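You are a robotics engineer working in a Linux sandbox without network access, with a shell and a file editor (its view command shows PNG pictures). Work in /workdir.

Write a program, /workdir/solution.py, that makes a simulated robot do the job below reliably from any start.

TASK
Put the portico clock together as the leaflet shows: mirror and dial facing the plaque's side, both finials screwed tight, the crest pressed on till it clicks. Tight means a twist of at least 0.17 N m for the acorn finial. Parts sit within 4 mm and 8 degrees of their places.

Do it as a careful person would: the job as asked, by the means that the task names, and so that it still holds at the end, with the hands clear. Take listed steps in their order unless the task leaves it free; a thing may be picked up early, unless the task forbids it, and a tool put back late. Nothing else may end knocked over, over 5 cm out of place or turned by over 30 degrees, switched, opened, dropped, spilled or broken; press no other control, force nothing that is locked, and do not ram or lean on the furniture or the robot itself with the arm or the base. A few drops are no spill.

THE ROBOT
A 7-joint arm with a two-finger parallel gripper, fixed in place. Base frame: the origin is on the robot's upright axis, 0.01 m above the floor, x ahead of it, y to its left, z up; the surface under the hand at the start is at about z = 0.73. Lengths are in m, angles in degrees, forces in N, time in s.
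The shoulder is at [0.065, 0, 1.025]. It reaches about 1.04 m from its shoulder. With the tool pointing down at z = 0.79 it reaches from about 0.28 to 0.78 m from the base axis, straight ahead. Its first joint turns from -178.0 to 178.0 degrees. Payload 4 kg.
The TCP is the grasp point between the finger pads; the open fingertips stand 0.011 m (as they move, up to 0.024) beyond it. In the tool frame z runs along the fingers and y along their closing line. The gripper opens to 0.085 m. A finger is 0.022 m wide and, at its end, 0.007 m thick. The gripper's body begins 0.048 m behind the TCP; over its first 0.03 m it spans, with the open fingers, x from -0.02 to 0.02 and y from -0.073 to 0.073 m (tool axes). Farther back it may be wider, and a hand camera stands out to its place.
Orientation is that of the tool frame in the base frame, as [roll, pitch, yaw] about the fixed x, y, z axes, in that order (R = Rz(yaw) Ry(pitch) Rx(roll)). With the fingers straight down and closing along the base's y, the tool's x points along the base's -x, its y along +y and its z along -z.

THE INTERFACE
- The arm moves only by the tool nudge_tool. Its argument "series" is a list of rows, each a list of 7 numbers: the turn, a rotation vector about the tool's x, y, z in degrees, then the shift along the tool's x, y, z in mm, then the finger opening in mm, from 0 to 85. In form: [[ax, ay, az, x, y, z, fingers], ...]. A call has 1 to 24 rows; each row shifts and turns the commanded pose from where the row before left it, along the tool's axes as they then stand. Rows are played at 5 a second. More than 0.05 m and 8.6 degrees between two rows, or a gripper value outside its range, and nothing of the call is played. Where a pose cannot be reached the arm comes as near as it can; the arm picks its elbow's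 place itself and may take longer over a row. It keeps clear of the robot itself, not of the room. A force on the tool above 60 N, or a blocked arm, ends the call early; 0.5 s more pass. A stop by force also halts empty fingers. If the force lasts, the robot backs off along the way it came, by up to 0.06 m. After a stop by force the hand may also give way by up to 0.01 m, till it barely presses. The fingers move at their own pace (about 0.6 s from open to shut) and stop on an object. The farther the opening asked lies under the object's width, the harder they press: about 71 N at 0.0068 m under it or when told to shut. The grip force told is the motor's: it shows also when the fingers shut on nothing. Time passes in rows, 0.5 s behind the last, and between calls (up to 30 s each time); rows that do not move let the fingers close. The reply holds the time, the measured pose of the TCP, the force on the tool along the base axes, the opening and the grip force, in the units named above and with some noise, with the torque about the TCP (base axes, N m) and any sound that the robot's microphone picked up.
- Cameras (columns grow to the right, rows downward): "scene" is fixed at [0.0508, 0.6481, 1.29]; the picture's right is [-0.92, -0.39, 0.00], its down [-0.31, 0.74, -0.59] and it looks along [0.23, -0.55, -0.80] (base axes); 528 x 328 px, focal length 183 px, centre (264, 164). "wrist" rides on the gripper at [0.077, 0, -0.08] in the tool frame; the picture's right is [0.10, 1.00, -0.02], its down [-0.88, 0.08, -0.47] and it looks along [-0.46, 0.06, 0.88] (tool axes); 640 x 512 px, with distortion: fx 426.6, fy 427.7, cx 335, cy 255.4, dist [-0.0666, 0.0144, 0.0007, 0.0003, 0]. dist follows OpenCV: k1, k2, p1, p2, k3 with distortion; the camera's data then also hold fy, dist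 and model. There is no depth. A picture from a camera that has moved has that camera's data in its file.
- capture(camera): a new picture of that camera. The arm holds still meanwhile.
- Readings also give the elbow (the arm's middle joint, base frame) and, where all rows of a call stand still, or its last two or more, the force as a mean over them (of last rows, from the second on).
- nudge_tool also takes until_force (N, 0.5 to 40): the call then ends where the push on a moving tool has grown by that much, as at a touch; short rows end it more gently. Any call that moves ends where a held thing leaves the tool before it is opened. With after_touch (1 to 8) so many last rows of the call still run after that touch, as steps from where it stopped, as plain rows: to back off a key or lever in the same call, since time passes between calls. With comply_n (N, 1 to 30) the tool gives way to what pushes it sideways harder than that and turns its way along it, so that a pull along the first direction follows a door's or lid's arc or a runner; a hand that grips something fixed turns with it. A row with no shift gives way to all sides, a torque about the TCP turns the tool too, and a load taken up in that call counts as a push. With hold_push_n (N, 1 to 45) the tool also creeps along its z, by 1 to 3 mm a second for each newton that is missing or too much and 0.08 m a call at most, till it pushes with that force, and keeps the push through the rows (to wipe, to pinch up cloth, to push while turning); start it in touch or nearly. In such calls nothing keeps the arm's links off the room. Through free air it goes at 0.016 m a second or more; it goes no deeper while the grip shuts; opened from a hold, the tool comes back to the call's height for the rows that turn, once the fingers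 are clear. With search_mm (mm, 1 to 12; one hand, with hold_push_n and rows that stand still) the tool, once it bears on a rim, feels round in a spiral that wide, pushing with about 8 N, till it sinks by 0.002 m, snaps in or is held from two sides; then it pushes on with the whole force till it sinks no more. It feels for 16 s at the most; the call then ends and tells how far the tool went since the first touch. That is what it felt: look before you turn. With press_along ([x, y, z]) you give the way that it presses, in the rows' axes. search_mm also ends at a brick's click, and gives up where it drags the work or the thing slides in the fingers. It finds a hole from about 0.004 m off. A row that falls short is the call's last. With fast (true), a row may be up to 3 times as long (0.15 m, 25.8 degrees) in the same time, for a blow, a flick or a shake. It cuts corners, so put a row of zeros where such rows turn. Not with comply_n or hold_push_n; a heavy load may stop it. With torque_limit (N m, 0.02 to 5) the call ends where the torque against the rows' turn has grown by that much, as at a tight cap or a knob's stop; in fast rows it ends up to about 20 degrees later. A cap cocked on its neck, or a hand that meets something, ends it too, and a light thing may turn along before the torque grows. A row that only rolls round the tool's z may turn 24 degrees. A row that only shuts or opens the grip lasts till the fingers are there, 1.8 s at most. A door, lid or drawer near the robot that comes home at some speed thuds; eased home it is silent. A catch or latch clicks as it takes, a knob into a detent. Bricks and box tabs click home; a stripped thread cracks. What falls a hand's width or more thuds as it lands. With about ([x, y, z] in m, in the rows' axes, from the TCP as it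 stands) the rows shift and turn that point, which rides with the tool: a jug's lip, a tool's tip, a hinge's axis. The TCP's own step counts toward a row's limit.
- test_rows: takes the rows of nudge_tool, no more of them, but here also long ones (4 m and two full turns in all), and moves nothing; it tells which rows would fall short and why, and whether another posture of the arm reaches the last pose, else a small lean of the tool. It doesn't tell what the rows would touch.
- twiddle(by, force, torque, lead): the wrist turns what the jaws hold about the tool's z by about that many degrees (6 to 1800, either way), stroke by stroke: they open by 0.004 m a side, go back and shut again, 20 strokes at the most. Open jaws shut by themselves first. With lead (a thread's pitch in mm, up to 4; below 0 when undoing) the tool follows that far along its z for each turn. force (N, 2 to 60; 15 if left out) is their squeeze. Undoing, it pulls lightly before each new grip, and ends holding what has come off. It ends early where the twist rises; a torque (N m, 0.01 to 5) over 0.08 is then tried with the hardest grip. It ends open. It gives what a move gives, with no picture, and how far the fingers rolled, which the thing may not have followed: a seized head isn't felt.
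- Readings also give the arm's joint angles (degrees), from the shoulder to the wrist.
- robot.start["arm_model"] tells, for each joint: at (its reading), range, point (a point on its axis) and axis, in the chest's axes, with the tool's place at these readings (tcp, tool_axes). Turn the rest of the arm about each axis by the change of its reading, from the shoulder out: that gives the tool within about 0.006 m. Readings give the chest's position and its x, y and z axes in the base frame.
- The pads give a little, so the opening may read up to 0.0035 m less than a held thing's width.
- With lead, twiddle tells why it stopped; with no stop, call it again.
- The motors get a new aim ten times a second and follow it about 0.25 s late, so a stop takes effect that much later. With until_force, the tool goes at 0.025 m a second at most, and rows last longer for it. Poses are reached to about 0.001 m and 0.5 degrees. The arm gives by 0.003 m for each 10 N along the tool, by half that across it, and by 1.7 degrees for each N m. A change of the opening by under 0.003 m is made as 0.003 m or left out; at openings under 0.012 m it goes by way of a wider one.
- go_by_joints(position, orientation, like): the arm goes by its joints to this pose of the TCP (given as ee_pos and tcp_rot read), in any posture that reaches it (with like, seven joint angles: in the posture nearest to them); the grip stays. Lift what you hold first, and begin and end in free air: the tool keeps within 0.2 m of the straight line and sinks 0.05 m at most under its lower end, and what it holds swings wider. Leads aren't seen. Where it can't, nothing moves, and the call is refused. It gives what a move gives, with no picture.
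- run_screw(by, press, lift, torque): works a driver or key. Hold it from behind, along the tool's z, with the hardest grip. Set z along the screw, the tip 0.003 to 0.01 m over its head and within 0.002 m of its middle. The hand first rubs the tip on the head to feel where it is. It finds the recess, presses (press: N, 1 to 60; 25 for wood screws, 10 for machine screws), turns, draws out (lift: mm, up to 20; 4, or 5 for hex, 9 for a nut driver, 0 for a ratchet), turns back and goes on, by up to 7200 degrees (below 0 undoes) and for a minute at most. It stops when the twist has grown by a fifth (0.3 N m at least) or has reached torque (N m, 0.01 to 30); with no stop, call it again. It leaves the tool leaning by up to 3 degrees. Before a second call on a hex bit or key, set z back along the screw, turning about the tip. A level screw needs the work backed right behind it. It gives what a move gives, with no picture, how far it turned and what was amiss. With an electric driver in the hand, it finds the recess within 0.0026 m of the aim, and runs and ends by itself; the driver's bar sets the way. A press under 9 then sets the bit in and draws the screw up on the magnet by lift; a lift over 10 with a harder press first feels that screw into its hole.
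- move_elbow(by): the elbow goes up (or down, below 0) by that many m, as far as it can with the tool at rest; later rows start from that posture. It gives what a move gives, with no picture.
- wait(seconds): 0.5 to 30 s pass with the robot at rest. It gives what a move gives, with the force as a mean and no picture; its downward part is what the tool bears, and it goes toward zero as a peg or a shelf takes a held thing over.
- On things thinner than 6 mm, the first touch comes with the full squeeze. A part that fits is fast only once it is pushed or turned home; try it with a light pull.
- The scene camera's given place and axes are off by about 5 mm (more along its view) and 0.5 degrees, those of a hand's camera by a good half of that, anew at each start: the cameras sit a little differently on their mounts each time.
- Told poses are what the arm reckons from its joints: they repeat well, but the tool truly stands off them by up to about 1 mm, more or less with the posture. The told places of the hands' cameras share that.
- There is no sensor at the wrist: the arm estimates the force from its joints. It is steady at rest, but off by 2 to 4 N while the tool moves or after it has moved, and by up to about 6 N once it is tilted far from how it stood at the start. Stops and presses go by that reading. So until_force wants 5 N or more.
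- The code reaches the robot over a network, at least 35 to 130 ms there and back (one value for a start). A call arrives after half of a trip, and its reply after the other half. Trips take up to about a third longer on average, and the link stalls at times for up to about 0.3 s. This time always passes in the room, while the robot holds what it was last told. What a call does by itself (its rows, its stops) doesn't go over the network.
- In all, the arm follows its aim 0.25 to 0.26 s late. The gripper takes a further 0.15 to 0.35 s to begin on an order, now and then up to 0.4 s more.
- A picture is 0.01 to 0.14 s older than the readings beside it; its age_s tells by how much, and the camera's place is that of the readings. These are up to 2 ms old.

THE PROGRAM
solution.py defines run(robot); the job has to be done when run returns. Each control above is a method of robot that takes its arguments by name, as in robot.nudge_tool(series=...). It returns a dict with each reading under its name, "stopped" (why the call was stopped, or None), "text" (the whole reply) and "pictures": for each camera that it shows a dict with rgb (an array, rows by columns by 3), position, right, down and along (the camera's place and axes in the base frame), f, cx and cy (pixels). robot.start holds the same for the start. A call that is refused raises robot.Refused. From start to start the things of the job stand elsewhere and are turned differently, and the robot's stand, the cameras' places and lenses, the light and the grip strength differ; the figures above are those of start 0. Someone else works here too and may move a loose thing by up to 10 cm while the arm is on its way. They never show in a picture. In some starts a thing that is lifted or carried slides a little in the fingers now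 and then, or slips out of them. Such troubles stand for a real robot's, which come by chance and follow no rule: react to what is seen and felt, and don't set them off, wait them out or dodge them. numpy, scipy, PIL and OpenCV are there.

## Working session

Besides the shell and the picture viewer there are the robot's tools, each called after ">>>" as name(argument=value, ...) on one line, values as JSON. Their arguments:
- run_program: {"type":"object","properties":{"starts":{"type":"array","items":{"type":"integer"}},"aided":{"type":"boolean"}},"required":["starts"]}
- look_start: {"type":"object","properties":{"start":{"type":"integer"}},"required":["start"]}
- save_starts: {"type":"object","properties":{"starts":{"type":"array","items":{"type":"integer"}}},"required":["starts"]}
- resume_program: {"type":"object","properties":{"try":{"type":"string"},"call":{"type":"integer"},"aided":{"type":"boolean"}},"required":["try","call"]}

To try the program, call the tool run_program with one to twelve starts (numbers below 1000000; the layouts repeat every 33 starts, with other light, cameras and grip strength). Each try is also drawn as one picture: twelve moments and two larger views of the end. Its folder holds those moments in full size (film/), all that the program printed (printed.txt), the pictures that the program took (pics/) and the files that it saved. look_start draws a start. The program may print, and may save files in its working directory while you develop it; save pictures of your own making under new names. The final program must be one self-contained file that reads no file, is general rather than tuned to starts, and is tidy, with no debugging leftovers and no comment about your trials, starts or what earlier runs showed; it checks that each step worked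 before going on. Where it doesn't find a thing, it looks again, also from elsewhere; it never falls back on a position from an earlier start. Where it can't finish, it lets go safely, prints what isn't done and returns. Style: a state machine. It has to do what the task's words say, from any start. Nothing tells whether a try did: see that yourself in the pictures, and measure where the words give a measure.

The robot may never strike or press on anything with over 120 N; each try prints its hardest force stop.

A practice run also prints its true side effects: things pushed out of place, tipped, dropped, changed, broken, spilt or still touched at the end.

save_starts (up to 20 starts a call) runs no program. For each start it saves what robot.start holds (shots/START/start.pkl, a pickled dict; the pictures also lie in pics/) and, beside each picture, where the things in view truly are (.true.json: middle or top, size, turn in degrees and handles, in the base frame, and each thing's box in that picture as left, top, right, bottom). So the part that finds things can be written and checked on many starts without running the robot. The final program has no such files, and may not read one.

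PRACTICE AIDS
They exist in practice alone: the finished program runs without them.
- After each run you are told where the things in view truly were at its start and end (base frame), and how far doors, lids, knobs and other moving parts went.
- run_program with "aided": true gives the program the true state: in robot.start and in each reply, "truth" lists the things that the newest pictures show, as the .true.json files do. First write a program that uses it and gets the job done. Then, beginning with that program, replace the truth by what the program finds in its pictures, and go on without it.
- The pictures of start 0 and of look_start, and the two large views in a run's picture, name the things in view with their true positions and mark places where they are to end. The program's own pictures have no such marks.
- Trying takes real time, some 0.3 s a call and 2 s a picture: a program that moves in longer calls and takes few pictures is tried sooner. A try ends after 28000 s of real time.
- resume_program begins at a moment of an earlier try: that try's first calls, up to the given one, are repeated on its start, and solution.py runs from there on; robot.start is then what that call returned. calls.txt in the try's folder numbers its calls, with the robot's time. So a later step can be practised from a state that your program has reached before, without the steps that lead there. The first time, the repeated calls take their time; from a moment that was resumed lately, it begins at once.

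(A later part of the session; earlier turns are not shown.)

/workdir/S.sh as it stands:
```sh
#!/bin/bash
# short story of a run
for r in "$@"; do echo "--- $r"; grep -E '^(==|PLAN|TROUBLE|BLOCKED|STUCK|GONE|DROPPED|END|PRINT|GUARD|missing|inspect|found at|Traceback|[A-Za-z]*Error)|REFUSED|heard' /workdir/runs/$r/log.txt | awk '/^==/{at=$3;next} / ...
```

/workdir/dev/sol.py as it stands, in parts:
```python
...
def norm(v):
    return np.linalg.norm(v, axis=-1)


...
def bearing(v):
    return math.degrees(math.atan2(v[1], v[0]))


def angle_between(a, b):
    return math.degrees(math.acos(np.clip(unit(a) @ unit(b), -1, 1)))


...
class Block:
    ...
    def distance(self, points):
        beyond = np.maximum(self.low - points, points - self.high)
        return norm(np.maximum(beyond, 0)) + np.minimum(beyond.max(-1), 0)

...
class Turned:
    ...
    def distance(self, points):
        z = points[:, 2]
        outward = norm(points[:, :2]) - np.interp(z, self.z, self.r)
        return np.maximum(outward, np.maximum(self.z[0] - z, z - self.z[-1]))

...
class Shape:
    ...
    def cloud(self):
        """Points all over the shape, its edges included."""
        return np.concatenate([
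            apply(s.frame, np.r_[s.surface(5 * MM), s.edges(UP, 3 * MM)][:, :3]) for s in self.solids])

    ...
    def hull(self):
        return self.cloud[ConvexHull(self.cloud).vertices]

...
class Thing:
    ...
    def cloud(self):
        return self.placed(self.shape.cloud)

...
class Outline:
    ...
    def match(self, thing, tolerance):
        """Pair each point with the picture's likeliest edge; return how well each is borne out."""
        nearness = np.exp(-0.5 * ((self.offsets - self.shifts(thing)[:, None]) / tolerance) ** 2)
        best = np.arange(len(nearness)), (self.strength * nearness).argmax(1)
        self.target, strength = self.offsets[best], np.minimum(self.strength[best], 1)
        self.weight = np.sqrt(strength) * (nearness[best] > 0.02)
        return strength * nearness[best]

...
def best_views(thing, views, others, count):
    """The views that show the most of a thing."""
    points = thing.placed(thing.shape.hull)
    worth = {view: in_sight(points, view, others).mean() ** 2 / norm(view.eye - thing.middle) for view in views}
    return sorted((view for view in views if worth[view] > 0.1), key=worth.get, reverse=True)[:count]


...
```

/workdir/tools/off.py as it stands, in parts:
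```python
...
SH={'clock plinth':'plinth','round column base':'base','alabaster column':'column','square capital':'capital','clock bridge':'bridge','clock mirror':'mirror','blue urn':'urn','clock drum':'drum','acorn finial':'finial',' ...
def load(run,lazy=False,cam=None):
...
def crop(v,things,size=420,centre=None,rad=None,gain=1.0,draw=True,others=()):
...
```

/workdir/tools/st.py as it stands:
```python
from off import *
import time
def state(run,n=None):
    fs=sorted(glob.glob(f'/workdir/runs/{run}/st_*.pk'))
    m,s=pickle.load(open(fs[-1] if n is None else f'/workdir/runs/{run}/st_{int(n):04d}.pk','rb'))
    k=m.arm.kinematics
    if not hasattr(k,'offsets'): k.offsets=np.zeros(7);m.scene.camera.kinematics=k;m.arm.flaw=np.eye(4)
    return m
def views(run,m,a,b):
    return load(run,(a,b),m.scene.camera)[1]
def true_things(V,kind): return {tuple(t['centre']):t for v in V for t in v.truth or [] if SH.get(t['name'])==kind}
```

```bash
cd /workdir && cat dev/m52*.py; sed -n 95,172p dev/m22*.py
```

```text
# ------------------------------------------------------------------------------------------------
# Choosing grasps
# ------------------------------------------------------------------------------------------------
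@dataclass(frozen=True)
class Hold:
    """Two opposite patches of a part that the pads can press on (mm)."""

    width: float
    heights: tuple
    half_breadth: float = 2
    turns: tuple = None  # of the closing line about the part's axis; None for any
    aims: tuple = None  # (across, height) of good places for the pads; None for the middle
    cost: float = 0
    on_ledge: bool = False  # whether the fingertips have to stay above the patches' lower edge


ACROSS, ALONG = (0, 180), (90, 270)
HOLDS = {
    "plinth": [Hold(20.6, (31, 43.8), turns=tuple(range(15, 360, 30)), on_ledge=True)],
    "mirror": [Hold(6, (0, 108), 40, ACROSS, ((0, 94), (24, 94), (-24, 94))),
               Hold(80, (0, 108), 3, ALONG, ((0, 96),), cost=4)],
    "urn": [Hold(26.6, (32, 42))],
    "base": [Hold(35.5, (0, 9))],
    "column": [Hold(23.6, (0, 80), aims=((0, 66), (0, 72), (0, 48)))],
    "capital": [Hold(33, (7.5, 16), 16, ACROSS + ALONG)],
    "bridge": [Hold(24.6, (13, 27), 16, ACROSS, on_ledge=True),
               Hold(32.8, (13, 27), 12, ALONG, cost=0.3, on_ledge=True),
               Hold(56, (0, 13), 40, ACROSS, cost=1)],
    "finial": [Hold(23.6, (0, 13)), Hold(23.6, (2.5, 13), on_ledge=True)],
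    "drum": [Hold(35.5, (30, 90), 20, ACROSS, ((0, 72),)), Hold(18.4, (95, 107), cost=2, on_ledge=True),
             Hold(75.5, (52, 62), 17, ALONG, cost=3)],
    "crest": [Hold(22.8, (22, 32))],
}
TIP_CLEARANCE = 1.5 * MM
LIFT = 30 * MM
HOVER = 14 * MM


@dataclass(eq=False)
class Grasp:
    """The tool's pose in a part's frame, and the part's width there."""

    pose: np.ndarray
    width: float


def pad_place(thing, hold, aim, lean, floors):
    """The tool's pose on a hold that closes along y, backed off the floors, and its cost."""
    R = rot(EY, 180 + lean)
    reach = finger_reach(hold.width * thing.scale * MM)
    tip = np.array([aim[0], 0, aim[1]]) * thing.scale * MM + 10 * MM * R[:, 2]
    for up, level in floors * 2:
        tip = tip + up * max(0, level + TIP_CLEARANCE - tip @ up + 11 * MM * abs(R[:, 0] @ up))
    x, z = np.meshgrid(np.arange(-hold.half_breadth, hold.half_breadth + 1), np.arange(*hold.heights) + 0.5)
    patch = (np.c_[x.ravel(), 0 * x.ravel(), z.ravel()] * thing.scale * MM - tip) @ R
    covered = patch[(abs(patch[:, 0]) < 10.5 * MM) & (patch[:, 2] < -0.5 * MM) & (patch[:, 2] > -36 * MM)]
    if len(covered) < 14:
        return None, math.inf
    return pose(R, tip - reach * R[:, 2]), hold.cost + 25 / len(covered) + abs(aim[0]) / 30


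@functools.lru_cache(64)
def grasp_families(thing, up_after, max_tilt):
    """Grasps, with their cost, in groups that differ only by a turn about the part's axis."""
    up_now, up_after = thing.pose[2, :3], np.array(up_after)
    families = []
    for hold in HOLDS[thing.kind]:
        turns = hold.turns or range(0, 360, 15)
        leaning = [up for up in (up_now, up_after) if abs(up[2]) < 0.95]
        if hold.turns is None and leaning:
            turns = [bearing(leaning[0]), bearing(leaning[0]) + 180]
        groups = [turns] if thing.kind in ROUND and not leaning else [[turn] for turn in turns]
        for group in groups:
            spin = rot(UP, group[0])
            floors = [(unit(up @ spin * [1, 0, 1]), (thing.shape.hull @ up).min() * thing.scale)
                      for up in (up_now, up_after)]
            if max(abs(up @ spin[:, 1]) for up in (up_now, up_after)) > 0.5:
                continue
            if hold.on_ledge:
                floors.append((UP, hold.heights[0] * thing.scale * MM))
            for aim, lean in itertools.product(hold.aims or [(0, np.mean(hold.heights))], range(-180, 180, 5)):
                T, cost = pad_place(thing, hold, aim, lean, floors)
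                if T is None:
                    continue
                tilts = [angle_between(-spin @ T[:3, 2], up) for up in (up_now, up_after)]
                if tilts[0] < 80 and tilts[1] < max_tilt:
                    grasps = tuple(Grasp(pose(rot(UP, turn)) @ T, hold.width * thing.scale * MM) for turn in group)
                    families.append((cost + sum(tilts) / 90 + (np.array(tilts) ** 2).sum() / 60 ** 2, grasps))
    return sorted(families, key=lambda family: family[0])


@dataclass(eq=False)
class Visit:
    """How the open hand comes to a pose at a part, or leaves it."""

    pose: np.ndarray
    standoff: np.ndarray
    posture: np.ndarray
    opening: float
    cost: float


@dataclass(eq=False)
class Transfer:
    """A way to take a thing and bring it to a target pose."""

    thing: Thing
    grasp: Grasp
    pick: Visit
    place: Visit
    cost: float
    step: Step = None  # the step of the leaflet that it does, if any
    depth: float = 0  # how far the part may have to go down a rod or into a socket

    @property
    def target(self):
        return self.place.pose @ inv(self.grasp.pose)

    def undone(self):
        """The transfer that takes the thing back to where it came from."""
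        grasp = Grasp(inv(self.thing.pose) @ self.pick.pose, self.grasp.width)
        return replace(self, grasp=grasp, place=self.pick, step=None, depth=LIFT - HOVER)


class GraspPlanner:
    def __init__(self, router):
        self.router, self.kinematics, self.strain = router, router.kinematics, router.kinematics.strain
        self.shunned = []  # tool poses that turned out hard to get to

    def visit(self, T, width, lift, obstacles, budget):
        """The best way to be at T, coming or going open and moving up by `lift` shut; or None."""
        postures = [q for q in self.kinematics.postures(T) if self.strain(q) < budget]
        tips, body = obstacles.hand_height(T, width)
        if not postures or tips < 0.5 * MM or body < 4 * MM:
            return None
        q = min(postures, key=self.strain)
        effort = self.strain(q) + 1.5 * sum(np.less(gap(T, other), (30 * MM, 20)).all() for other in self.shunned)

        def way_out(shift):
            way = self.router.line(T, shifted(T, shift), q)
            return way if way and min(self.router.arm_room(way[end], obstacles) for end in (0, -1)) > 10 * MM else None

        def crowding(poses, opening, limit):
            worst = 0
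            for station in poses:
                tips, body = obstacles.hand_room(station, opening)
                room = min(tips, body - 1.5 * MM)
                worst = max(worst, math.inf if room < 0.8 * MM else 5 * MM / min(room, 12 * MM) - 5 / 12)
                if worst >= limit:
                    return math.inf
            return worst

        if not way_out(lift * UP):
            return None
        budget -= effort
        carried = crowding([shifted(T, h * UP) for h in np.arange(0, lift, 12 * MM)], width, budget)
        best = None
        for spare, away in itertools.product((7, 4, 2.5), (-T[:3, 2], UP)) if carried < budget else ():
            opening = min(width + 2 * spare * MM, WIDE)
            snug = 8 * MM / max(opening - width, 0.1 * MM) - 4 / 7
            way = way_out(50 * MM * away) if snug + carried < budget else None
            if way:
                cost = snug + max(carried, crowding([station for station, _ in way], opening, budget - snug))
                if cost < budget:
                    best, budget = Visit(T, *way[-1], opening, cost + effort), cost - 0.05
        return best

    def best_visit(self, options, lift, obstacles, budget):
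        """The cheapest of the visits to (tool pose, grasp) options."""
        best = None, None
        for T, grasp in sorted(options, key=lambda o: min(map(self.strain, self.kinematics.postures(o[0])), default=9)):
            visit = self.visit(T, grasp.width, lift, obstacles, budget)
            if visit:
                best, budget = (visit, grasp), visit.cost - 0.05
        return best

    @functools.lru_cache(2000)
    def pick(self, thing, grasps, obstacles, limit):
        return self.best_visit([(thing.pose @ g.pose, g) for g in grasps], LIFT, obstacles.around(*thing.middle[:2]), limit)

    def place(self, grasp, targets, obstacles, drop, limit):
        return self.best_visit([(T @ grasp.pose, grasp) for T in targets], drop, obstacles.around(*targets[0][:2, 3]), limit)[0]

    def transfer(self, thing, targets, obstacles, drop, limit, max_tilt=92):
        """The cheapest transfer to one of the targets, which differ by turns about the vertical."""
        best, budget = None, math.inf
        for cost, grasps in grasp_families(thing, tuple(targets[0][2, :3].round(4)), max_tilt):
            if cost >= budget:
                break
            pick, grasp = self.pick(thing, grasps, obstacles, limit)
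            place = pick and self.place(grasp, targets, obstacles, drop, min(limit, budget - cost - pick.cost))
            if place:
                best = Transfer(thing, grasp, pick, place, cost + pick.cost + place.cost)
                budget = best.cost - 0.15
        return best

    def push(self, thing, shift, obstacles, budget):
        """The cheapest way to shift a thing with the nearly shut fingertips, or None."""
        crowded, best = obstacles.plus(thing.cloud), None
        ahead, aside, _ = ((thing.cloud - thing.middle) @ rot(UP, bearing(shift))).T
        behind = thing.middle + (ahead[abs(aside) < 16 * MM].min() - 18 * MM) * unit(shift)
        for (lean, toward), roll in itertools.product(
                [(0, 0), *itertools.product((20, 40), range(0, 360, 45))], range(0, 360, 90)):
            R = hand_axes(bearing(shift), lean, roll, toward)
            T = pose(R, behind - finger_reach(0) * R[:, 2])
            T = shifted(T, (thing.bottom + 3 * MM - obstacles.table - obstacles.hand_height(T, 0)[0]) * UP)
            roomy = all(min(obstacles.hand_room(shifted(T, by), 8 * MM)) > MM for by in np.linspace(0, shift, 8))
            visit = roomy and self.visit(T, 0, 0, crowded, budget - lean / 40)
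            if visit and self.router.line(T, shifted(T, shift), visit.posture):
                budget = visit.cost + lean / 40
                best = Transfer(thing, Grasp(inv(thing.pose) @ T, 0), visit, replace(visit, pose=shifted(T, shift)), budget)
        return best


@dataclass(eq=False)
class Thing:
    """A part or a holder, where it is believed to be."""

    kind: str
    pose: np.ndarray
    scale: float
    shape: Shape = None
    seats: tuple = ()  # the kinds and relative poses of the parts that are mounted on it

    def __post_init__(self):
        self.shape = self.shape or SHAPES[self.kind]

    @property
    def middle(self):
        return self.placed(self.shape.middle)

    @property
    def radius(self):
        return self.shape.radius * self.scale

    @property
    def cloud(self):
        return self.placed(self.shape.cloud)

    @property
    def bottom(self):
        return self.placed(self.shape.hull)[:, 2].min()

    @property
    def core(self):
        points, normals, _ = self.shape.skin
        return self.placed(points - 2 * MM * normals)

    @property
    def tilt(self):
        return angle_between(self.up, UP)

    @property
    def up(self):
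        """The direction in the thing that points up."""
        return self.pose[2, :3]

    @property
    def mounted(self):
        return [Thing(kind, self.pose @ seat, self.scale) for kind, seat in self.seats]

    def at(self, T):
        return replace(self, pose=T)

    def moved(self, T):
        return self.at(T @ self.pose)

    def rested(self, up, level):
        """The thing tipped about its middle till `up` points up, and put on a level."""
        tipped_over = self.moved(pose(turning(self.pose[:3, :3] @ up, UP), self.middle) @ pose(None, -self.middle))
        return tipped_over.moved(pose(None, (level - tipped_over.bottom) * UP))

    def with_part(self, kind, seat):
        shape = self.shape.joined(SHAPES[kind], pose(seat[:3, :3], seat[:3, 3] / self.scale))
        return replace(self, shape=shape, seats=(*self.seats, (kind, seat)))

    def placed(self, points):
        return apply(self.pose, np.asarray(points) * self.scale)

    def local(self, points):
        return apply(inv(self.pose), points) / self.scale

    def distance(self, points):
        return self.shape.distance(self.local(points)) * self.scale

    def hides(self, points, eye):
        near = norm(np.cross(unit(points - eye), self.middle - eye)) < self.radius
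        if near.any():
            near[near] = self.shape.hides(self.local(points[near]), self.local(eye))
        return near
```

```bash
cd /workdir/tools; python - <<'E'
from cal import *
ims=[]
for run,a,b in (('024_start150',158,167),('024_start153',255,275)):
    ns=[int(f[-7:-3]) for f in sorted(glob.glob(f'/workdir/runs/{run}/st_*'))];n=[x for x in ns if x<=b][-1]
    m=state(run,n);V=views(run,m,a,b);b=[t for t in m.scene.things if t.kind=='base'][0]
    V=best_views(b,V,[],3);print(run,b.middle,b.tilt,[(t['centre'],t['tilt']) for t in true_things(V,'base').values()])
    ims.append(np.hstack([crop(v,[b],450,rad=.06,draw=i==0) for i,v in enumerate(V)]))
cv2.imwrite('/workdir/view/a.png',np.vstack(ims))
E
cd ..; ./S.sh 024_start153 | cut -c1-150 | head -30
```

```text
024_start150 [0.39 0.44 0.75] 6.296079753780074 [([0.393, 0.442, 0.746], 132), ([0.497, 0.34, 0.77], 0)]
024_start153 [0.22 0.32 0.76] 141.60516223950899 [([0.225, 0.321, 0.764], 121), ([0.312, 0.442, 0.788], 0)]
--- 024_start153
  @0 missing [] holders 2
 urn<plinth,0,> urn
  @83 DROPPED
 [#84 thud]
  @83 TROUBLE CARRY the part slipped out of the fingers
 R@86 urn I0.77 mirror S7.7 S7.6 I0.74 base
  @175 DROPPED
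  @175 TROUBLE CARRY the part slipped out of the fingers
 base [#198 thud ]
  @197 TROUBLE CARRY the part slipped out of the fingers
 base<base,180,>
  @222 TROUBLE CARRY the part slipped out of the fingers
 base base<None>
  @265 missing [] holders 2
 base<None>
  @310 missing [] holders 2
 base<None>
  @353 missing [] holders 2
 base<None>
  @399 missing [] holders 2
 base<None>
  @443 PRINT Not done: base, column, column, capital, capital, bridge, finial, finial, drum, crest
  @443 END 10 left; calls 444 sim 1124.7 real 1822 cpu 503 rss 423
```

View /workdir/view/a.png

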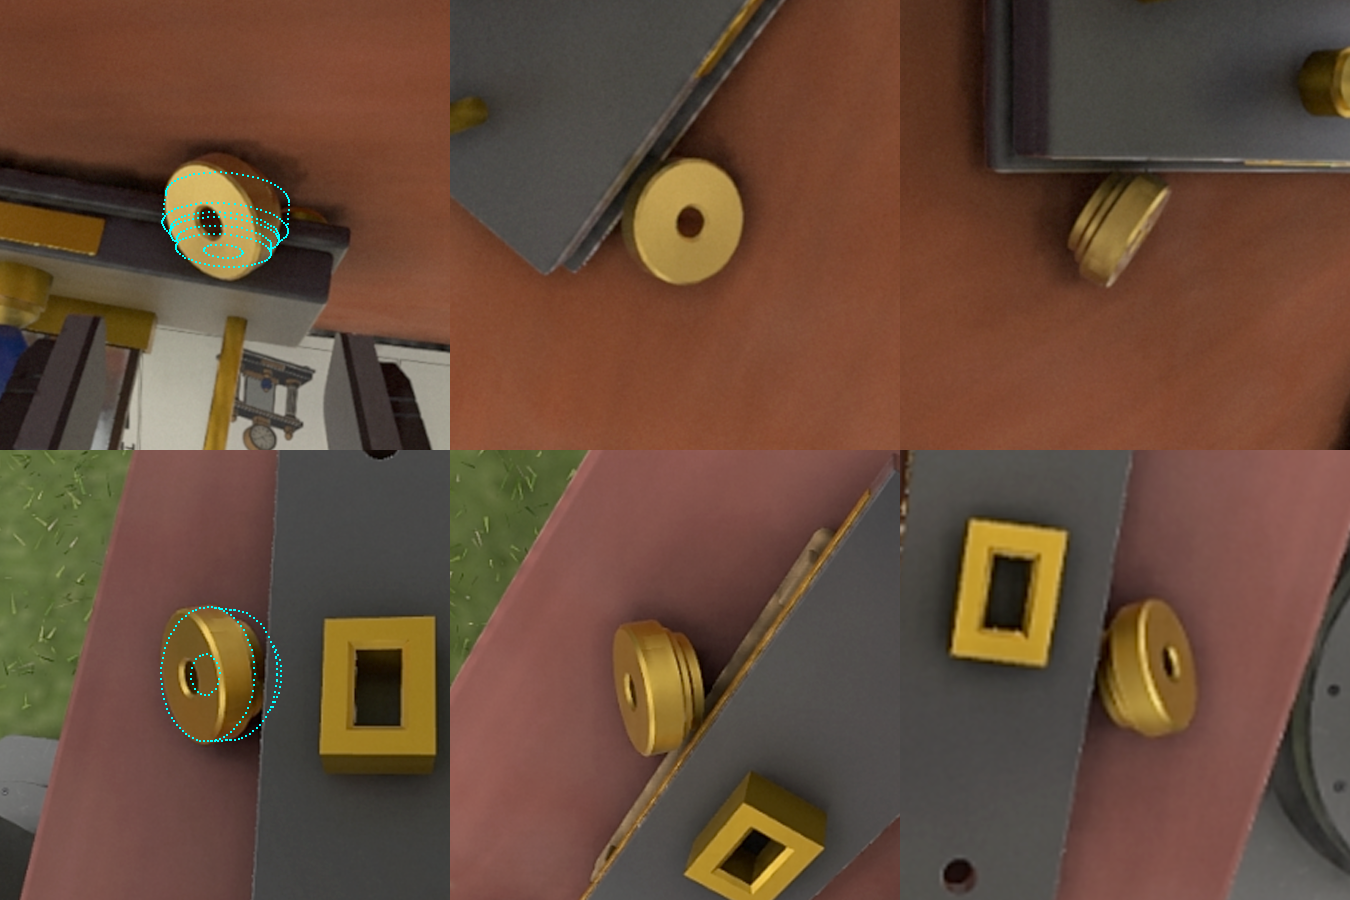

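```bash
cd /workdir && sed -n 1,94p dev/m22*.py; cd tools; python - <<'E'
from st import *
import collections
C=collections.defaultdict(collections.Counter)
for f in glob.glob('/workdir/runs/0[12]*/views.pk'):
    S=set()
    with open(f,'rb') as h:
        while True:
            try: r=pickle.load(h)
            except Exception: break
            for t in r[3] or []:
                if t['name'] in SH and t['centre'][2]<.80 and r[2]['grasp_force']<1: S.add((SH[t['name']],t['tilt']))
    for k,t in S: C[k][t]+=1
for k in C: print(k,sorted(C[k].items()))
E
```

```text
def hole(radius, at):
    return Turned("dark", [(radius, 0), (0, 0)], at)


def socket(paint, radius, bottom, top, x=0, y=0):
    return Turned(paint, [(radius, bottom), (radius, top), (4.3, top)], (x, y, 0))


# Every part stands on its origin, and its front faces -y. One common scale is measured at the start.
ROD_X, ROD_TOP, SOCKET_Y = 76, 166, -17.9
FORWARD = rot(EX, 90)
SHAPES = {
    "plinth": Shape(
        Block("dark", 107.2, 46.2, (5.7, 11.2)), Block("dark", 103.5, 43, (11.2, 31)),
        Block("brass", 43.5, (15, 27.4), (31, 45.8)), Block("dark", 40.4, (18.1, 24.3), (45.8, 45.8)),
        Block("brass", 30, (-43.8, -43), (13, 27.5)), socket("brass", 10.3, 31, 43.8, y=SOCKET_Y),
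        *[Turned("brass", [(3.9, 31), (3.9, 164.5), (3, ROD_TOP), (0, ROD_TOP)], (x, 0, 0))
          for x in (-ROD_X, ROD_X)]),
    "mirror": Shape(Block("brown", 40, 3, (0, 108)), Block("glass", 36, (-3.1, -3.1), (16, 104))),
    "urn": Shape(
        Turned("brass", [(0, 0), (3.9, 0), (3.9, 10.5), (9, 10.5), (9, 13.5), (4.2, 18.6)]),
        Turned("blue", [(4.2, 18.6), (11.6, 27), (13.3, 35), (13.2, 41), (7, 49.4)]),
        Turned("brass", [(7, 49.4), (1, 57.5)])),
    "base": Shape(Turned("brass", [(5.5, 0), (18, 0), (18, 9), (15.5, 10.6), (15.5, 12), (13.5, 13.6),
                                   (13.5, 16), (5.5, 16)])),
    "column": Shape(Turned("pale", [(4.6, 0), (11.1, 0), (12, 1.5), (12, 78.5), (11.1, 80), (4.6, 80)])),
    "capital": Shape(Turned("brass", [(4.6, 0), (12.3, 0), (12.3, 5), (14.8, 5), (14.8, 7.5)]),
                     Block("brass", 16.4, 16.4, (7.5, 16)), hole(4.6, (0, 0, 16))),
    "bridge": Shape(
        Block("dark", 98, 27.7, (0, 13)), hole(4.7, (ROD_X, 0, 13)), hole(4.7, (-ROD_X, 0, 13)),
        Block("brass", 90, (27.7, 28.1), (3.8, 9.5)), Block("brass", 90, (-28.1, -27.7), (3.8, 9.5)),
        Block("brass", 16.4, 12.3, (13, 27)), Block("dark", 9.6, 5.8, (27, 27))),
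    "finial": Shape(Turned("brass", [(4.6, 0), (11.7, 0), (11.7, 13.2), (6.2, 15), (6.2, 17.8), (9.6, 20.8),
                                     (8.9, 27), (5.6, 32), (0.5, 36)])),
    "drum": Shape(
        Block("brass", 9, 4.9, (0, 13.4)), Block("brass", 15.8, 11.8, (13.4, 22.5)),
        Turned("brass", [(0, -17.4), (37.5, -17.4), (37.5, 17.4), (33.1, 17.4)], (0, 0, 57), FORWARD),
        Turned("pale", [(33.1, 17.5), (0, 17.5)], (0, 0, 57), FORWARD), socket("brass", 9.2, 94, 107)),
    "crest": Shape(Turned("pale", [(0, 0), (3.8, 0), (3.8, 10.4), (9.5, 10.4), (9.5, 13.5), (5, 13.5), (5, 16.4),
                                     (10, 21), (11.4, 27), (9.5, 34), (5.4, 40), (0.5, 44.3)])),
    "mirror holder": Shape(
        Block("wood", 100, 35, (0, 15)), Block("wood", (-85.6, 3.6), 8.3, (15, 35)),
        Block("dark", (-81.2, -0.8), 3.2, (35, 35)), socket("wood", 10.6, 15, 27, x=65)),
    "movement holder": Shape(
        Block("wood", 100, 40, (0, 15)), Block("wood", (21.5, 59), 14.6, (15, 29)),
        Block("dark", (30.5, 50), 5.4, (29, 29)), socket("wood", 10.6, 15, 27, x=-65)),
    "bridge rest": Shape(Block("wood", 65, 24.8, (0, 4.4)), Block("wood", (49, 61), 24.8, (4.4, 14)),
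                         Block("wood", (-61, -49), 24.8, (4.4, 14))),
}
HOLDERS = ("mirror holder", "movement holder", "bridge rest")
ROUND = ("urn", "base", "column", "finial", "crest")


def tipped(*backward, sideways=()):
    return [rot(EX, angle)[2] for angle in backward] + [rot(EY, side * angle)[2] for angle in sideways for side in (1, -1)]


# The directions in a part that can point up when it has come to rest, the likeliest first.
RESTS = {"urn": tipped(0, 80, 99), "base": tipped(0, 180, 90), "column": tipped(0, 90), "capital": tipped(0, 180, 90),
         "bridge": tipped(0, 90, 140, 180), "finial": tipped(102, 0), "crest": tipped(83, 91, 0),
         "drum": tipped(0, 90, -90, sideways=(58, 90, 120)), "mirror": tipped(0, 90, -90, sideways=(90,))}


@dataclass(frozen=True)
class Step:
    """A part's place on the plinth (mm), and the height at which it meets its rod or socket."""

    kind: str
    seat: tuple
    mouth: float
    turns: tuple = tuple(range(0, 360, 15))

    @property
    def depth(self):
        return (self.mouth - self.seat[2]) * MM


def on_both_rods(kind, height, **options):
    return [Step(kind, (x, 0, height), ROD_TOP, **options) for x in (-ROD_X, ROD_X)]


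LEAFLET = (
    [Step("urn", (0, SOCKET_Y, 33.3), 43.8)],
    [Step("mirror", (0, 21.2, 31), 45.8, (0,))],
    on_both_rods("base", 31),
    on_both_rods("column", 47),
    on_both_rods("capital", 127, turns=(0, 90, 180, 270)),
    [Step("bridge", (0, 0, 143), ROD_TOP, (0, 180))],
    on_both_rods("finial", 156),
    [Step("drum", (0, 0, 156.6), 170, (0,))],
    [Step("crest", (0, 0, 253.8), 263.9)],
)


drum [(0, 32), (57, 1), (90, 2)]
column [(0, 38), (90, 4)]
bridge [(0, 23), (4, 1), (5, 5), (6, 4), (7, 8), (8, 1), (14, 1), (16, 1), (23, 1), (24, 2)]
finial [(0, 24), (102, 43)]
capital [(0, 38), (180, 1)]
base [(0, 43), (3, 1), (90, 2), (121, 2), (132, 1), (180, 3)]
mirror holder [(0, 43)]
urn [(0, 39), (80, 3), (85, 1)]
movement holder [(0, 43)]
bridge rest [(0, 43)]
crest [(83, 43), (91, 3), (136, 1)]
mirror [(0, 3), (99, 1), (100, 1)]
```

```bash
cd /workdir && cat dev/m64*.py
```

```text
# ------------------------------------------------------------------------------------------------
# Deciding what to move next
# ------------------------------------------------------------------------------------------------
# How far from the shoulder the rods and the plinth's middle may stand for all steps to be in reach.
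ROD_REACH, MIDDLE_REACH = 0.66, 0.645
EASY_REACH = 0.53
LATE = ("finial", "drum", "crest")  # taken when the clock already stands tall
MAX_TILT = {"finial": 1, "crest": 46}
# How costly a visit may be: a comfortable one, and one that is taken for want of a better.
LIMITS = (3.5, 12)


class Errands:
    """Plans transfers: onto the clock, to a spot for a new grasp, or out of the way."""

    def __init__(self, scene):
        self.scene, self.kinematics, self.planner = scene, scene.kinematics, GraspPlanner(scene.router)
        self.berth = None

    def next_transfer(self, steps):
        """The next transfer toward one of the steps, which take the same kind of part; or None."""
        scene, fallback = self.scene, None
        if not scene.clock.seats and self.overreach(scene.clock) > 0:
            return self.bring_plinth_near()
        self.berth = None
        for part in scene.parts:
            transfer = self.next_for(part, steps) if part.kind == steps[0].kind else None
            if transfer and transfer.step:
                return transfer
            fallback = fallback or transfer
        return fallback

    def adjusted(self, transfer, T, grasp_pose):
        """The transfer ending at a new tool pose, after the part has slipped or the clock has shifted."""
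        grasp = Grasp(grasp_pose, transfer.grasp.width)
        place = self.planner.place(grasp, [T @ inv(grasp_pose)], self.scene.obstacles(), transfer.depth + HOVER, LIMITS[1])
        if place is None:
            raise Trouble("the hand has no room at the part's place as it holds it now")
        return replace(transfer, grasp=grasp, place=place)

    def next_for(self, thing, steps):
        """The next transfer on a part's way to one of the steps, or None."""
        steps = sorted(steps, key=lambda step: norm(self.seats(step)[0][:3, 3] - thing.middle))
        for limit, step in itertools.product(LIMITS, steps):
            upright = thing.at(np.eye(4))
            access = functools.partial(self.access, upright, step, limit=limit)
            if access(self.scene.obstacles(thing)):
                transfer = self.unblocked(thing, functools.partial(self.toward, thing, step, limit=limit))
            else:
                transfer = self.unblocked(thing, access)
            if transfer:
                return transfer
        return None

    def unblocked(self, thing, plan, waiting=()):
        """What `plan` finds among the obstacles, or else a transfer that takes a part out of its way."""
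        scene, waiting = self.scene, (*waiting, thing)
        transfer = plan(scene.obstacles(thing))
        movable = [other for other in scene.parts if other not in waiting]
        while not transfer and movable and len(waiting) < 3:
            wish = plan(scene.obstacles(thing, *movable))
            if not wish:
                break
            blocker = min(movable, key=functools.partial(self.room_beside, wish))
            if self.room_beside(wish, blocker) >= Obstacles.FAR:
                break
            transfer = self.away(blocker, waiting)
            movable.remove(blocker)
        return transfer

    def room_beside(self, transfer, other):
        obstacles = Obstacles(other.cloud, 0)
        return min(min(*obstacles.hand_room(T, visit.opening), obstacles.arm_room(T, *self.kinematics.forward(visit.posture)[1:]))
                   for visit in (transfer.pick, transfer.place) if visit for T in (visit.pose, visit.standoff))

    def seats(self, step):
        clock = self.scene.clock
        return [clock.pose @ pose(rot(UP, turn), np.array(step.seat) * MM * clock.scale) for turn in step.turns]

    def access(self, thing, step, obstacles, limit):
        """The second half of a transfer: some way to put the part in its place."""
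        for cost, (grasp, *_) in grasp_families(thing, (0, 0, 1), MAX_TILT.get(thing.kind, 92)):
            place = self.planner.place(grasp, self.seats(step), obstacles, step.depth * thing.scale + HOVER, limit)
            if place and min(obstacles.hand_height(shifted(grasp.pose, obstacles.table * UP), grasp.width)) > MM:
                return Transfer(thing, grasp, None, place, cost)
        return None

    def toward(self, thing, step, obstacles, limit, regrasps=2):
        """The first transfer of the shortest chain that takes the part to its place."""
        direct = self.planner.transfer(thing, self.seats(step), obstacles, step.depth * thing.scale + HOVER,
                                       limit, MAX_TILT.get(thing.kind, 92))
        if direct:
            return replace(direct, step=step, depth=step.depth * thing.scale)
        for further, up, spot in itertools.product(range(regrasps), self.rests(thing), self.spots(thing) if regrasps else ()):
            first = self.set_down(thing, up, spot, obstacles, limit)
            if first and self.toward(thing.at(first.target).rested(up, spot[2]), step, obstacles, limit, further):
                return first
        return None

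    @staticmethod
    def rests(thing):
        """The ways up to set a part down: those nearer to upright, but not on a peg, and last the present one."""
        spins = {"bridge": (0, 180), "mirror": (0,), "drum": (0,)}.get(thing.kind, range(0, 360, 90))
        if thing.kind in ROUND and abs(thing.up[2]) < 0.9:
            spins = [bearing(thing.up) - 90]
        ups = {tuple((rot(UP, spin) @ up).round(6)) for up in RESTS[thing.kind] for spin in spins
               if up[2] < 0.99 or thing.kind not in ("urn", "crest")}
        present = min(ups, key=lambda up: angle_between(up, thing.up))
        nearer = [up for up in ups if angle_between(up, UP) < angle_between(present, UP) - 30]
        return [*sorted(nearer, key=lambda up: -up[2]), present]

    def spots(self, thing, shunned=()):
        """A few free places on the table within easy reach, the best first."""
        scene = self.scene
        breadth = min(thing.radius, 0.05)
        floor = scene.surroundings.floor(scene.everything)
        cells = scene.surroundings.centres((floor > breadth + 0.02)[None])
        taken = [scene.obstacles(thing).sparse] + [berth.cloud for berth in self.sweep(self.berth)]
        room = cKDTree(np.concatenate(taken)[:, :2]).query(cells[:, :2])[0] - breadth
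        costs = 0.08 / room.clip(0.001, 0.14) + (abs(self.kinematics.outreach(cells) - EASY_REACH) / 0.13) ** 4
        costs += norm(cells - thing.middle) + 0.02 / floor[floor > breadth + 0.02]
        for other in shunned:
            costs += 20 * (other.radius + 0.15 - norm((cells - other.middle)[:, :2])).clip(0)
        spots = []
        for i in np.argsort(costs):
            if room[i] > 0.015 and len(spots) < 4 and all(norm(cells[i] - spot) > 0.08 for spot in spots):
                spots.append(cells[i])
        return [tuple(spot) for spot in spots]

    @functools.lru_cache(64)
    def set_down(self, thing, up, spot, obstacles, limit):
        """A transfer to a spot on the table; a lying part will point roughly at the robot.

        The hand can tip a part by little more than a right angle there: the part drops the rest of the way."""
        short = np.clip(angle_between(up, thing.up) - 90, 0, 12)
        resting = thing.at(pose(turning(rot(np.cross(up, thing.up), short) @ up, UP)))
        centred = shifted(resting.pose, -np.r_[resting.middle[:2], resting.bottom])
        inward = bearing(self.kinematics.shoulder - spot) - bearing(resting.pose[:3, 2])
        turns = range(-75, 76, 15) if abs(up[2]) < 0.99 else range(0, 360, 15)
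        targets = [pose(rot(UP, inward + turn), spot) @ centred for turn in turns]
        targets = [T for T in targets if obstacles.load_room(thing.at(T).cloud) > 10 * MM]
        return self.planner.transfer(thing, targets, obstacles, HOVER, limit) if targets else None

    def away(self, thing, waiting):
        """A transfer that takes a part away from the clock and from the parts that wait for room."""
        def plan(obstacles):
            options = itertools.product(LIMITS, self.spots(thing, (self.scene.clock, *waiting)))
            return next(filter(None, (self.set_down(thing, self.rests(thing)[-1], spot, obstacles, limit)
                                      for limit, spot in options)), None)

        return self.unblocked(thing, plan, waiting)

    def shove(self, kind):
        """A push on a part that can't be gripped where it lies, or else on the clock beside it; or None."""
        scene = self.scene
        plans = (self.unblocked(pushed, functools.partial(self.push_apart, part, pushed))
                 for part in scene.parts if part.kind == kind for pushed in (part, scene.clock))
        return next(filter(None, plans), None)

    def push_apart(self, part, pushed, obstacles):
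        """The push that leaves the part the least hemmed in, if there is one that helps."""
        scene, obstacles = self.scene, obstacles.around(*pushed.middle[:2], 0.22 + pushed.radius)
        walls = thinned_cloud(obstacles.points if pushed is part else pushed.cloud, 5 * MM) - part.bottom * UP
        walls, footprint = walls[walls[:, 2] > 4 * MM], cKDTree(part.cloud[:, :2])
        body, floor = thinned_cloud(pushed.cloud, 3 * MM) + 4 * MM * UP, scene.surroundings.floor(scene.everything)
        least = min(0.7 * obstacles.load_room(body), 3 * MM)

        def awkwardness(shift):
            moved = pushed.moved(pose(None, shift))
            apart = footprint.query((walls - shift if pushed is part else walls + shift)[:, :2])[0]
            far = abs(self.kinematics.outreach(moved.middle) - EASY_REACH) / 0.18
            barred = floor[scene.surroundings.index(moved.middle)[1:]] < 0.04 or (pushed is not part and self.overreach(moved) > 0)
            return ((walls[:, 2].clip(max=0.12) + 0.03) / (apart + 0.01)).max(initial=0) + far ** 3 + 9 * barred * shift.any()

        shifts = [length * heading(direction) for length in (0.03, 0.06, 0.1) for direction in range(0, 360, 10)]
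        for shift in sorted(shifts, key=awkwardness):
            if awkwardness(shift) > awkwardness(0 * shift) - 0.4:
                break
            free = all(obstacles.load_room(body + by) > least for by in np.linspace(shift, 0, 12))
            transfer = free and self.planner.push(pushed, shift, obstacles, LIMITS[1])
            if transfer:
                return transfer
        return None

    def overreach(self, clock):
        """How much too far away the clock stands."""
        places = clock.placed(np.outer([-ROD_X, 0, ROD_X], EX) * MM)
        return max(self.kinematics.outreach(places) - [ROD_REACH, MIDDLE_REACH, ROD_REACH])

    def sweep(self, berth):
        clock = self.scene.clock
        return [] if berth is None else [clock.at(blend(clock.pose, berth, t)) for t in (0.33, 0.67, 1)]

    def in_the_way(self, berth):
        """The things that the plinth would come close to on its way to a berth."""
        def apart(clock, thing):
            return norm((abs(clock.local(thing.core[::5]))[:, :2] - clock.shape.solids[0].high[:2]).clip(0)).min()

        def needed(thing):
            return min((40 if thing.kind in LATE else 12) * MM, 0.9 * apart(self.scene.clock, thing))

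        return [thing for thing in self.scene.things if norm(thing.middle - berth[:3, 3]) < 0.25 + thing.radius
                and min(apart(clock, thing) for clock in self.sweep(berth)) <= needed(thing)]

    def berths(self):
        """Places within reach to slide the plinth to, those with the least ado first."""
        scene, clock, options = self.scene, self.scene.clock, []
        steps = np.arange(-0.16, 0.161, 0.01)
        for x, y, turn in itertools.product(steps, steps, (0, -9, 9, -18, 18, -27, 27)):
            berth = pose(rot(UP, turn) @ clock.pose[:3, :3], clock.pose[:3, 3] + [x, y, 0])
            if -0.03 < self.overreach(clock.at(berth)) < -6 * MM:
                options.append((math.hypot(x, y) / 0.03 + abs(turn) / 60, berth))
        floor, clear = scene.surroundings.floor(scene.everything), []
        for cost, berth in sorted(options, key=lambda option: option[0])[:150]:
            hit = self.in_the_way(berth)
            under = scene.surroundings.area(clock.at(berth).placed(clock.shape.hull))
            if np.mean(floor[under] > 0) > 0.98 and all(thing in scene.parts for thing in hit):
                clear.append((cost + len(hit), berth))
        return [berth for _, berth in sorted(clear, key=lambda option: option[0])]

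    def slide(self, obstacles):
        """A transfer that draws the plinth to its berth by the urn's socket."""
        clock, best = self.scene.clock, None
        socket_place = pose(None, np.array([0, SOCKET_Y, 0]) * MM * clock.scale)
        own = clock.cloud[norm((clock.cloud - (clock.pose @ socket_place)[:3, 3])[:, :2]) > 25 * MM]
        for cost, (grasp,) in grasp_families(clock, (0, 0, 1), 35):
            grasp = Grasp(socket_place @ grasp.pose, grasp.width)
            pick = self.planner.place(grasp, [clock.pose], obstacles.plus(own), 0, LIMITS[1])
            place = pick and self.planner.place(
                grasp, [self.berth], obstacles.plus(apply(self.berth @ inv(clock.pose), own)), 0, LIMITS[1])
            if place and self.scene.router.line(pick.pose, place.pose, pick.posture):
                transfer = Transfer(clock, grasp, pick, place, cost + pick.cost + place.cost)
                best = transfer if best is None or transfer.cost < best.cost else best
            if best and cost > best.cost - 0.5:
                break
        return best

    def bring_plinth_near(self):
        """The next transfer toward having the plinth within reach, or None."""
        for self.berth in [self.berth] * (self.berth is not None) + self.berths()[:12:3]:
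            blockers = self.in_the_way(self.berth)
            transfer = self.away(blockers[0], ()) if blockers else self.unblocked(self.scene.clock, self.slide)
            if transfer:
                return transfer
        return None
```

```bash
cd /workdir/tools; cat > slips.py <<'E'
import re,sys,glob,numpy as np
for d in sorted(sum([glob.glob('/workdir/runs/'+a+'_*') for a in sys.argv[1:]],[])):
    L=open(d+'/log.txt').read().split('\n');out=[];n=0;kind=None;p0=None;dr=False;g=0
    for i,l in enumerate(L):
        if l.startswith('PLAN') and "('" in l: kind=l.split("'")[1]
        if l.startswith('== '): st=l.split()[1]
        m=re.match(r'  #(\d+) (\w+).* t([\d.]+)/\d+ p(\[.*?\]).* w[\d.]+/(\d+)',l)
        if l.startswith('DROPPED'): dr=True
        if m:
            t,p=float(m[3]),np.array(eval(m[4]));g=max(g,int(m[5]))
            if 'left the tool' in l and not dr: out.append(f'#{m[1]} {kind} {st[:3]} {t-t0:.0f}s dz{(p-p0)[2]*1e3:.0f} d{np.linalg.norm((p-p0)[:2])*1e3:.0f}')
        if l.startswith('grip '): t0,p0=t,p;n+=1;dr=False
    print(d[-12:],g,n,out)
E
python slips.py 015 020 021 024; python - <<'E'
from st import *
for k in RESTS:
    s=SHAPES[k];lo,hi=s.hull.min(0),s.hull.max(0);P=np.random.default_rng(0).uniform(lo,hi,(60000,3));c=P[s.distance(P)<0].mean(0)
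    H=ConvexHull(s.cloud);out={}
    for eq,sx in zip(H.equations,H.simplices):
        q=c-(eq[:3]@c+eq[3])*eq[:3];A=s.cloud[sx];w=np.linalg.lstsq(np.r_[A.T,[[1,1,1]]],np.r_[q,1],rcond=None)[0]
        if w.min()>-.02: out[(round(angle_between(-eq[:3],UP)),0 if k in ROUND else round(bearing(-eq[:3])/10)*10%180)]=1
    print(k,(c*1e3).round(1),sorted(out))
E
```

```text
015_start134 39 20 ['#81 bridge LIF 2s dz26 d0', '#105 bridge CAR 11s dz90 d495', '#460 finial CAR 35s dz35 d51', '#502 finial CAR 6s dz170 d133']
015_start142 90 17 ['#483 finial CAR 10s dz41 d105']
015_start144 64 13 []
015_start146 41 19 ['#117 base CAR 4s dz196 d1', '#193 column CAR 4s dz127 d0', '#350 finial CAR 4s dz25 d20']
020_start132 54 18 []
020_start133 52 15 ['#436 finial FIN 25s dz70 d237', '#532 finial FIN 15s dz305 d330']
020_start134 38 11 []
020_start135 53 22 []
020_start141 63 2 ['#93 mirror CAR 4s dz137 d42']
020_start142 89 14 ['#236 capital CAR 6s dz173 d274', '#378 finial CAR 8s dz170 d380']
020_start144 63 22 []
020_start146 41 13 ['#350 finial TIG 282s dz149 d227', '#463 finial TIG 78s dz-2 d10', '#494 finial FIN 10s dz130 d77']
021_start132 53 20 ['#416 finial CAR 8s dz71 d206']
021_start134 38 19 []
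021_start135 53 12 []
021_start136 58 15 []
021_start137 97 18 []
021_start138 61 13 ['#251 capital CAR 4s dz168 d0', '#342 capital LIF 2s dz30 d1']
021_start139 34 17 []
021_start140 59 18 []
021_start143 96 16 []
024_start145 31 17 []
024_start147 47 20 []
024_start148 49 24 ['#357 finial CAR 6s dz39 d118', '#383 finial CAR 7s dz69 d250', '#404 finial CAR 6s dz36 d93', '#494 finial CAR 8s dz163 d302', '#580 finial CAR 4s dz129 d0', '#709 crest CAR 6s dz273 d27']
024_start149 49 25 ['#362 bridge LIF 2s dz26 d1', '#503 finial CAR 9s dz26 d66', '#634 finial CAR 10s dz149 d15']
024_start150 35 6 []
024_start151 96 2 []
024_start152 56 17 []
024_start153 83 8 ['#198 base CAR 6s dz137 d63', '#225 base CAR 15s dz70 d290']
024_start154 75 12 []
urn [ 0.1 -0.  32.3] [(0, 0), (80, 0), (180, 0)]
base [ 0.1 -0.1  7.2] [(0, 0), (90, 0), (91, 0), (92, 0), (122, 0), (123, 0), (180, 0)]
column [ 0.  -0.  39.9] [(0, 0), (90, 0), (180, 0)]
capital [ 0.1 -0.1  9.4] [(0, 0), (52, 80), (52, 100), (61, 0), (61, 90), (90, 0), (90, 90), (180, 0)]
bridge [ 0.2 -0.1  7.5] [(0, 0), (87, 90), (90, 0), (94, 90), (138, 90), (180, 0)]
finial [ 0.  -0.  13.3] [(0, 0), (90, 0), (102, 0), (103, 0), (104, 0), (180, 0)]
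crest [ 0.   0.  24.6] [(0, 0), (83, 0), (84, 0), (104, 0), (105, 0), (106, 0), (107, 0), (108, 0), (109, 0), (110, 0), (180, 0)]
drum [ 0.2 -0.1 55.8] [(0, 0), (54, 30), (54, 150), (58, 0), (65, 0), (67, 0), (69, 0), (72, 0), (76, 0), (79, 0), (81, 0), (88, 0), (90, 0), (90, 90), (92, 0), (99, 0), (101, 0), (104, 0), (111, 0), (113, 0), (115, 0), (119, 0), (122, 0), (124, 0), (127, 0), (180, 0)]
mirror [ 0.1 -0.  53.8] [(0, 0), (90, 0), (90, 90), (180, 0)]
```

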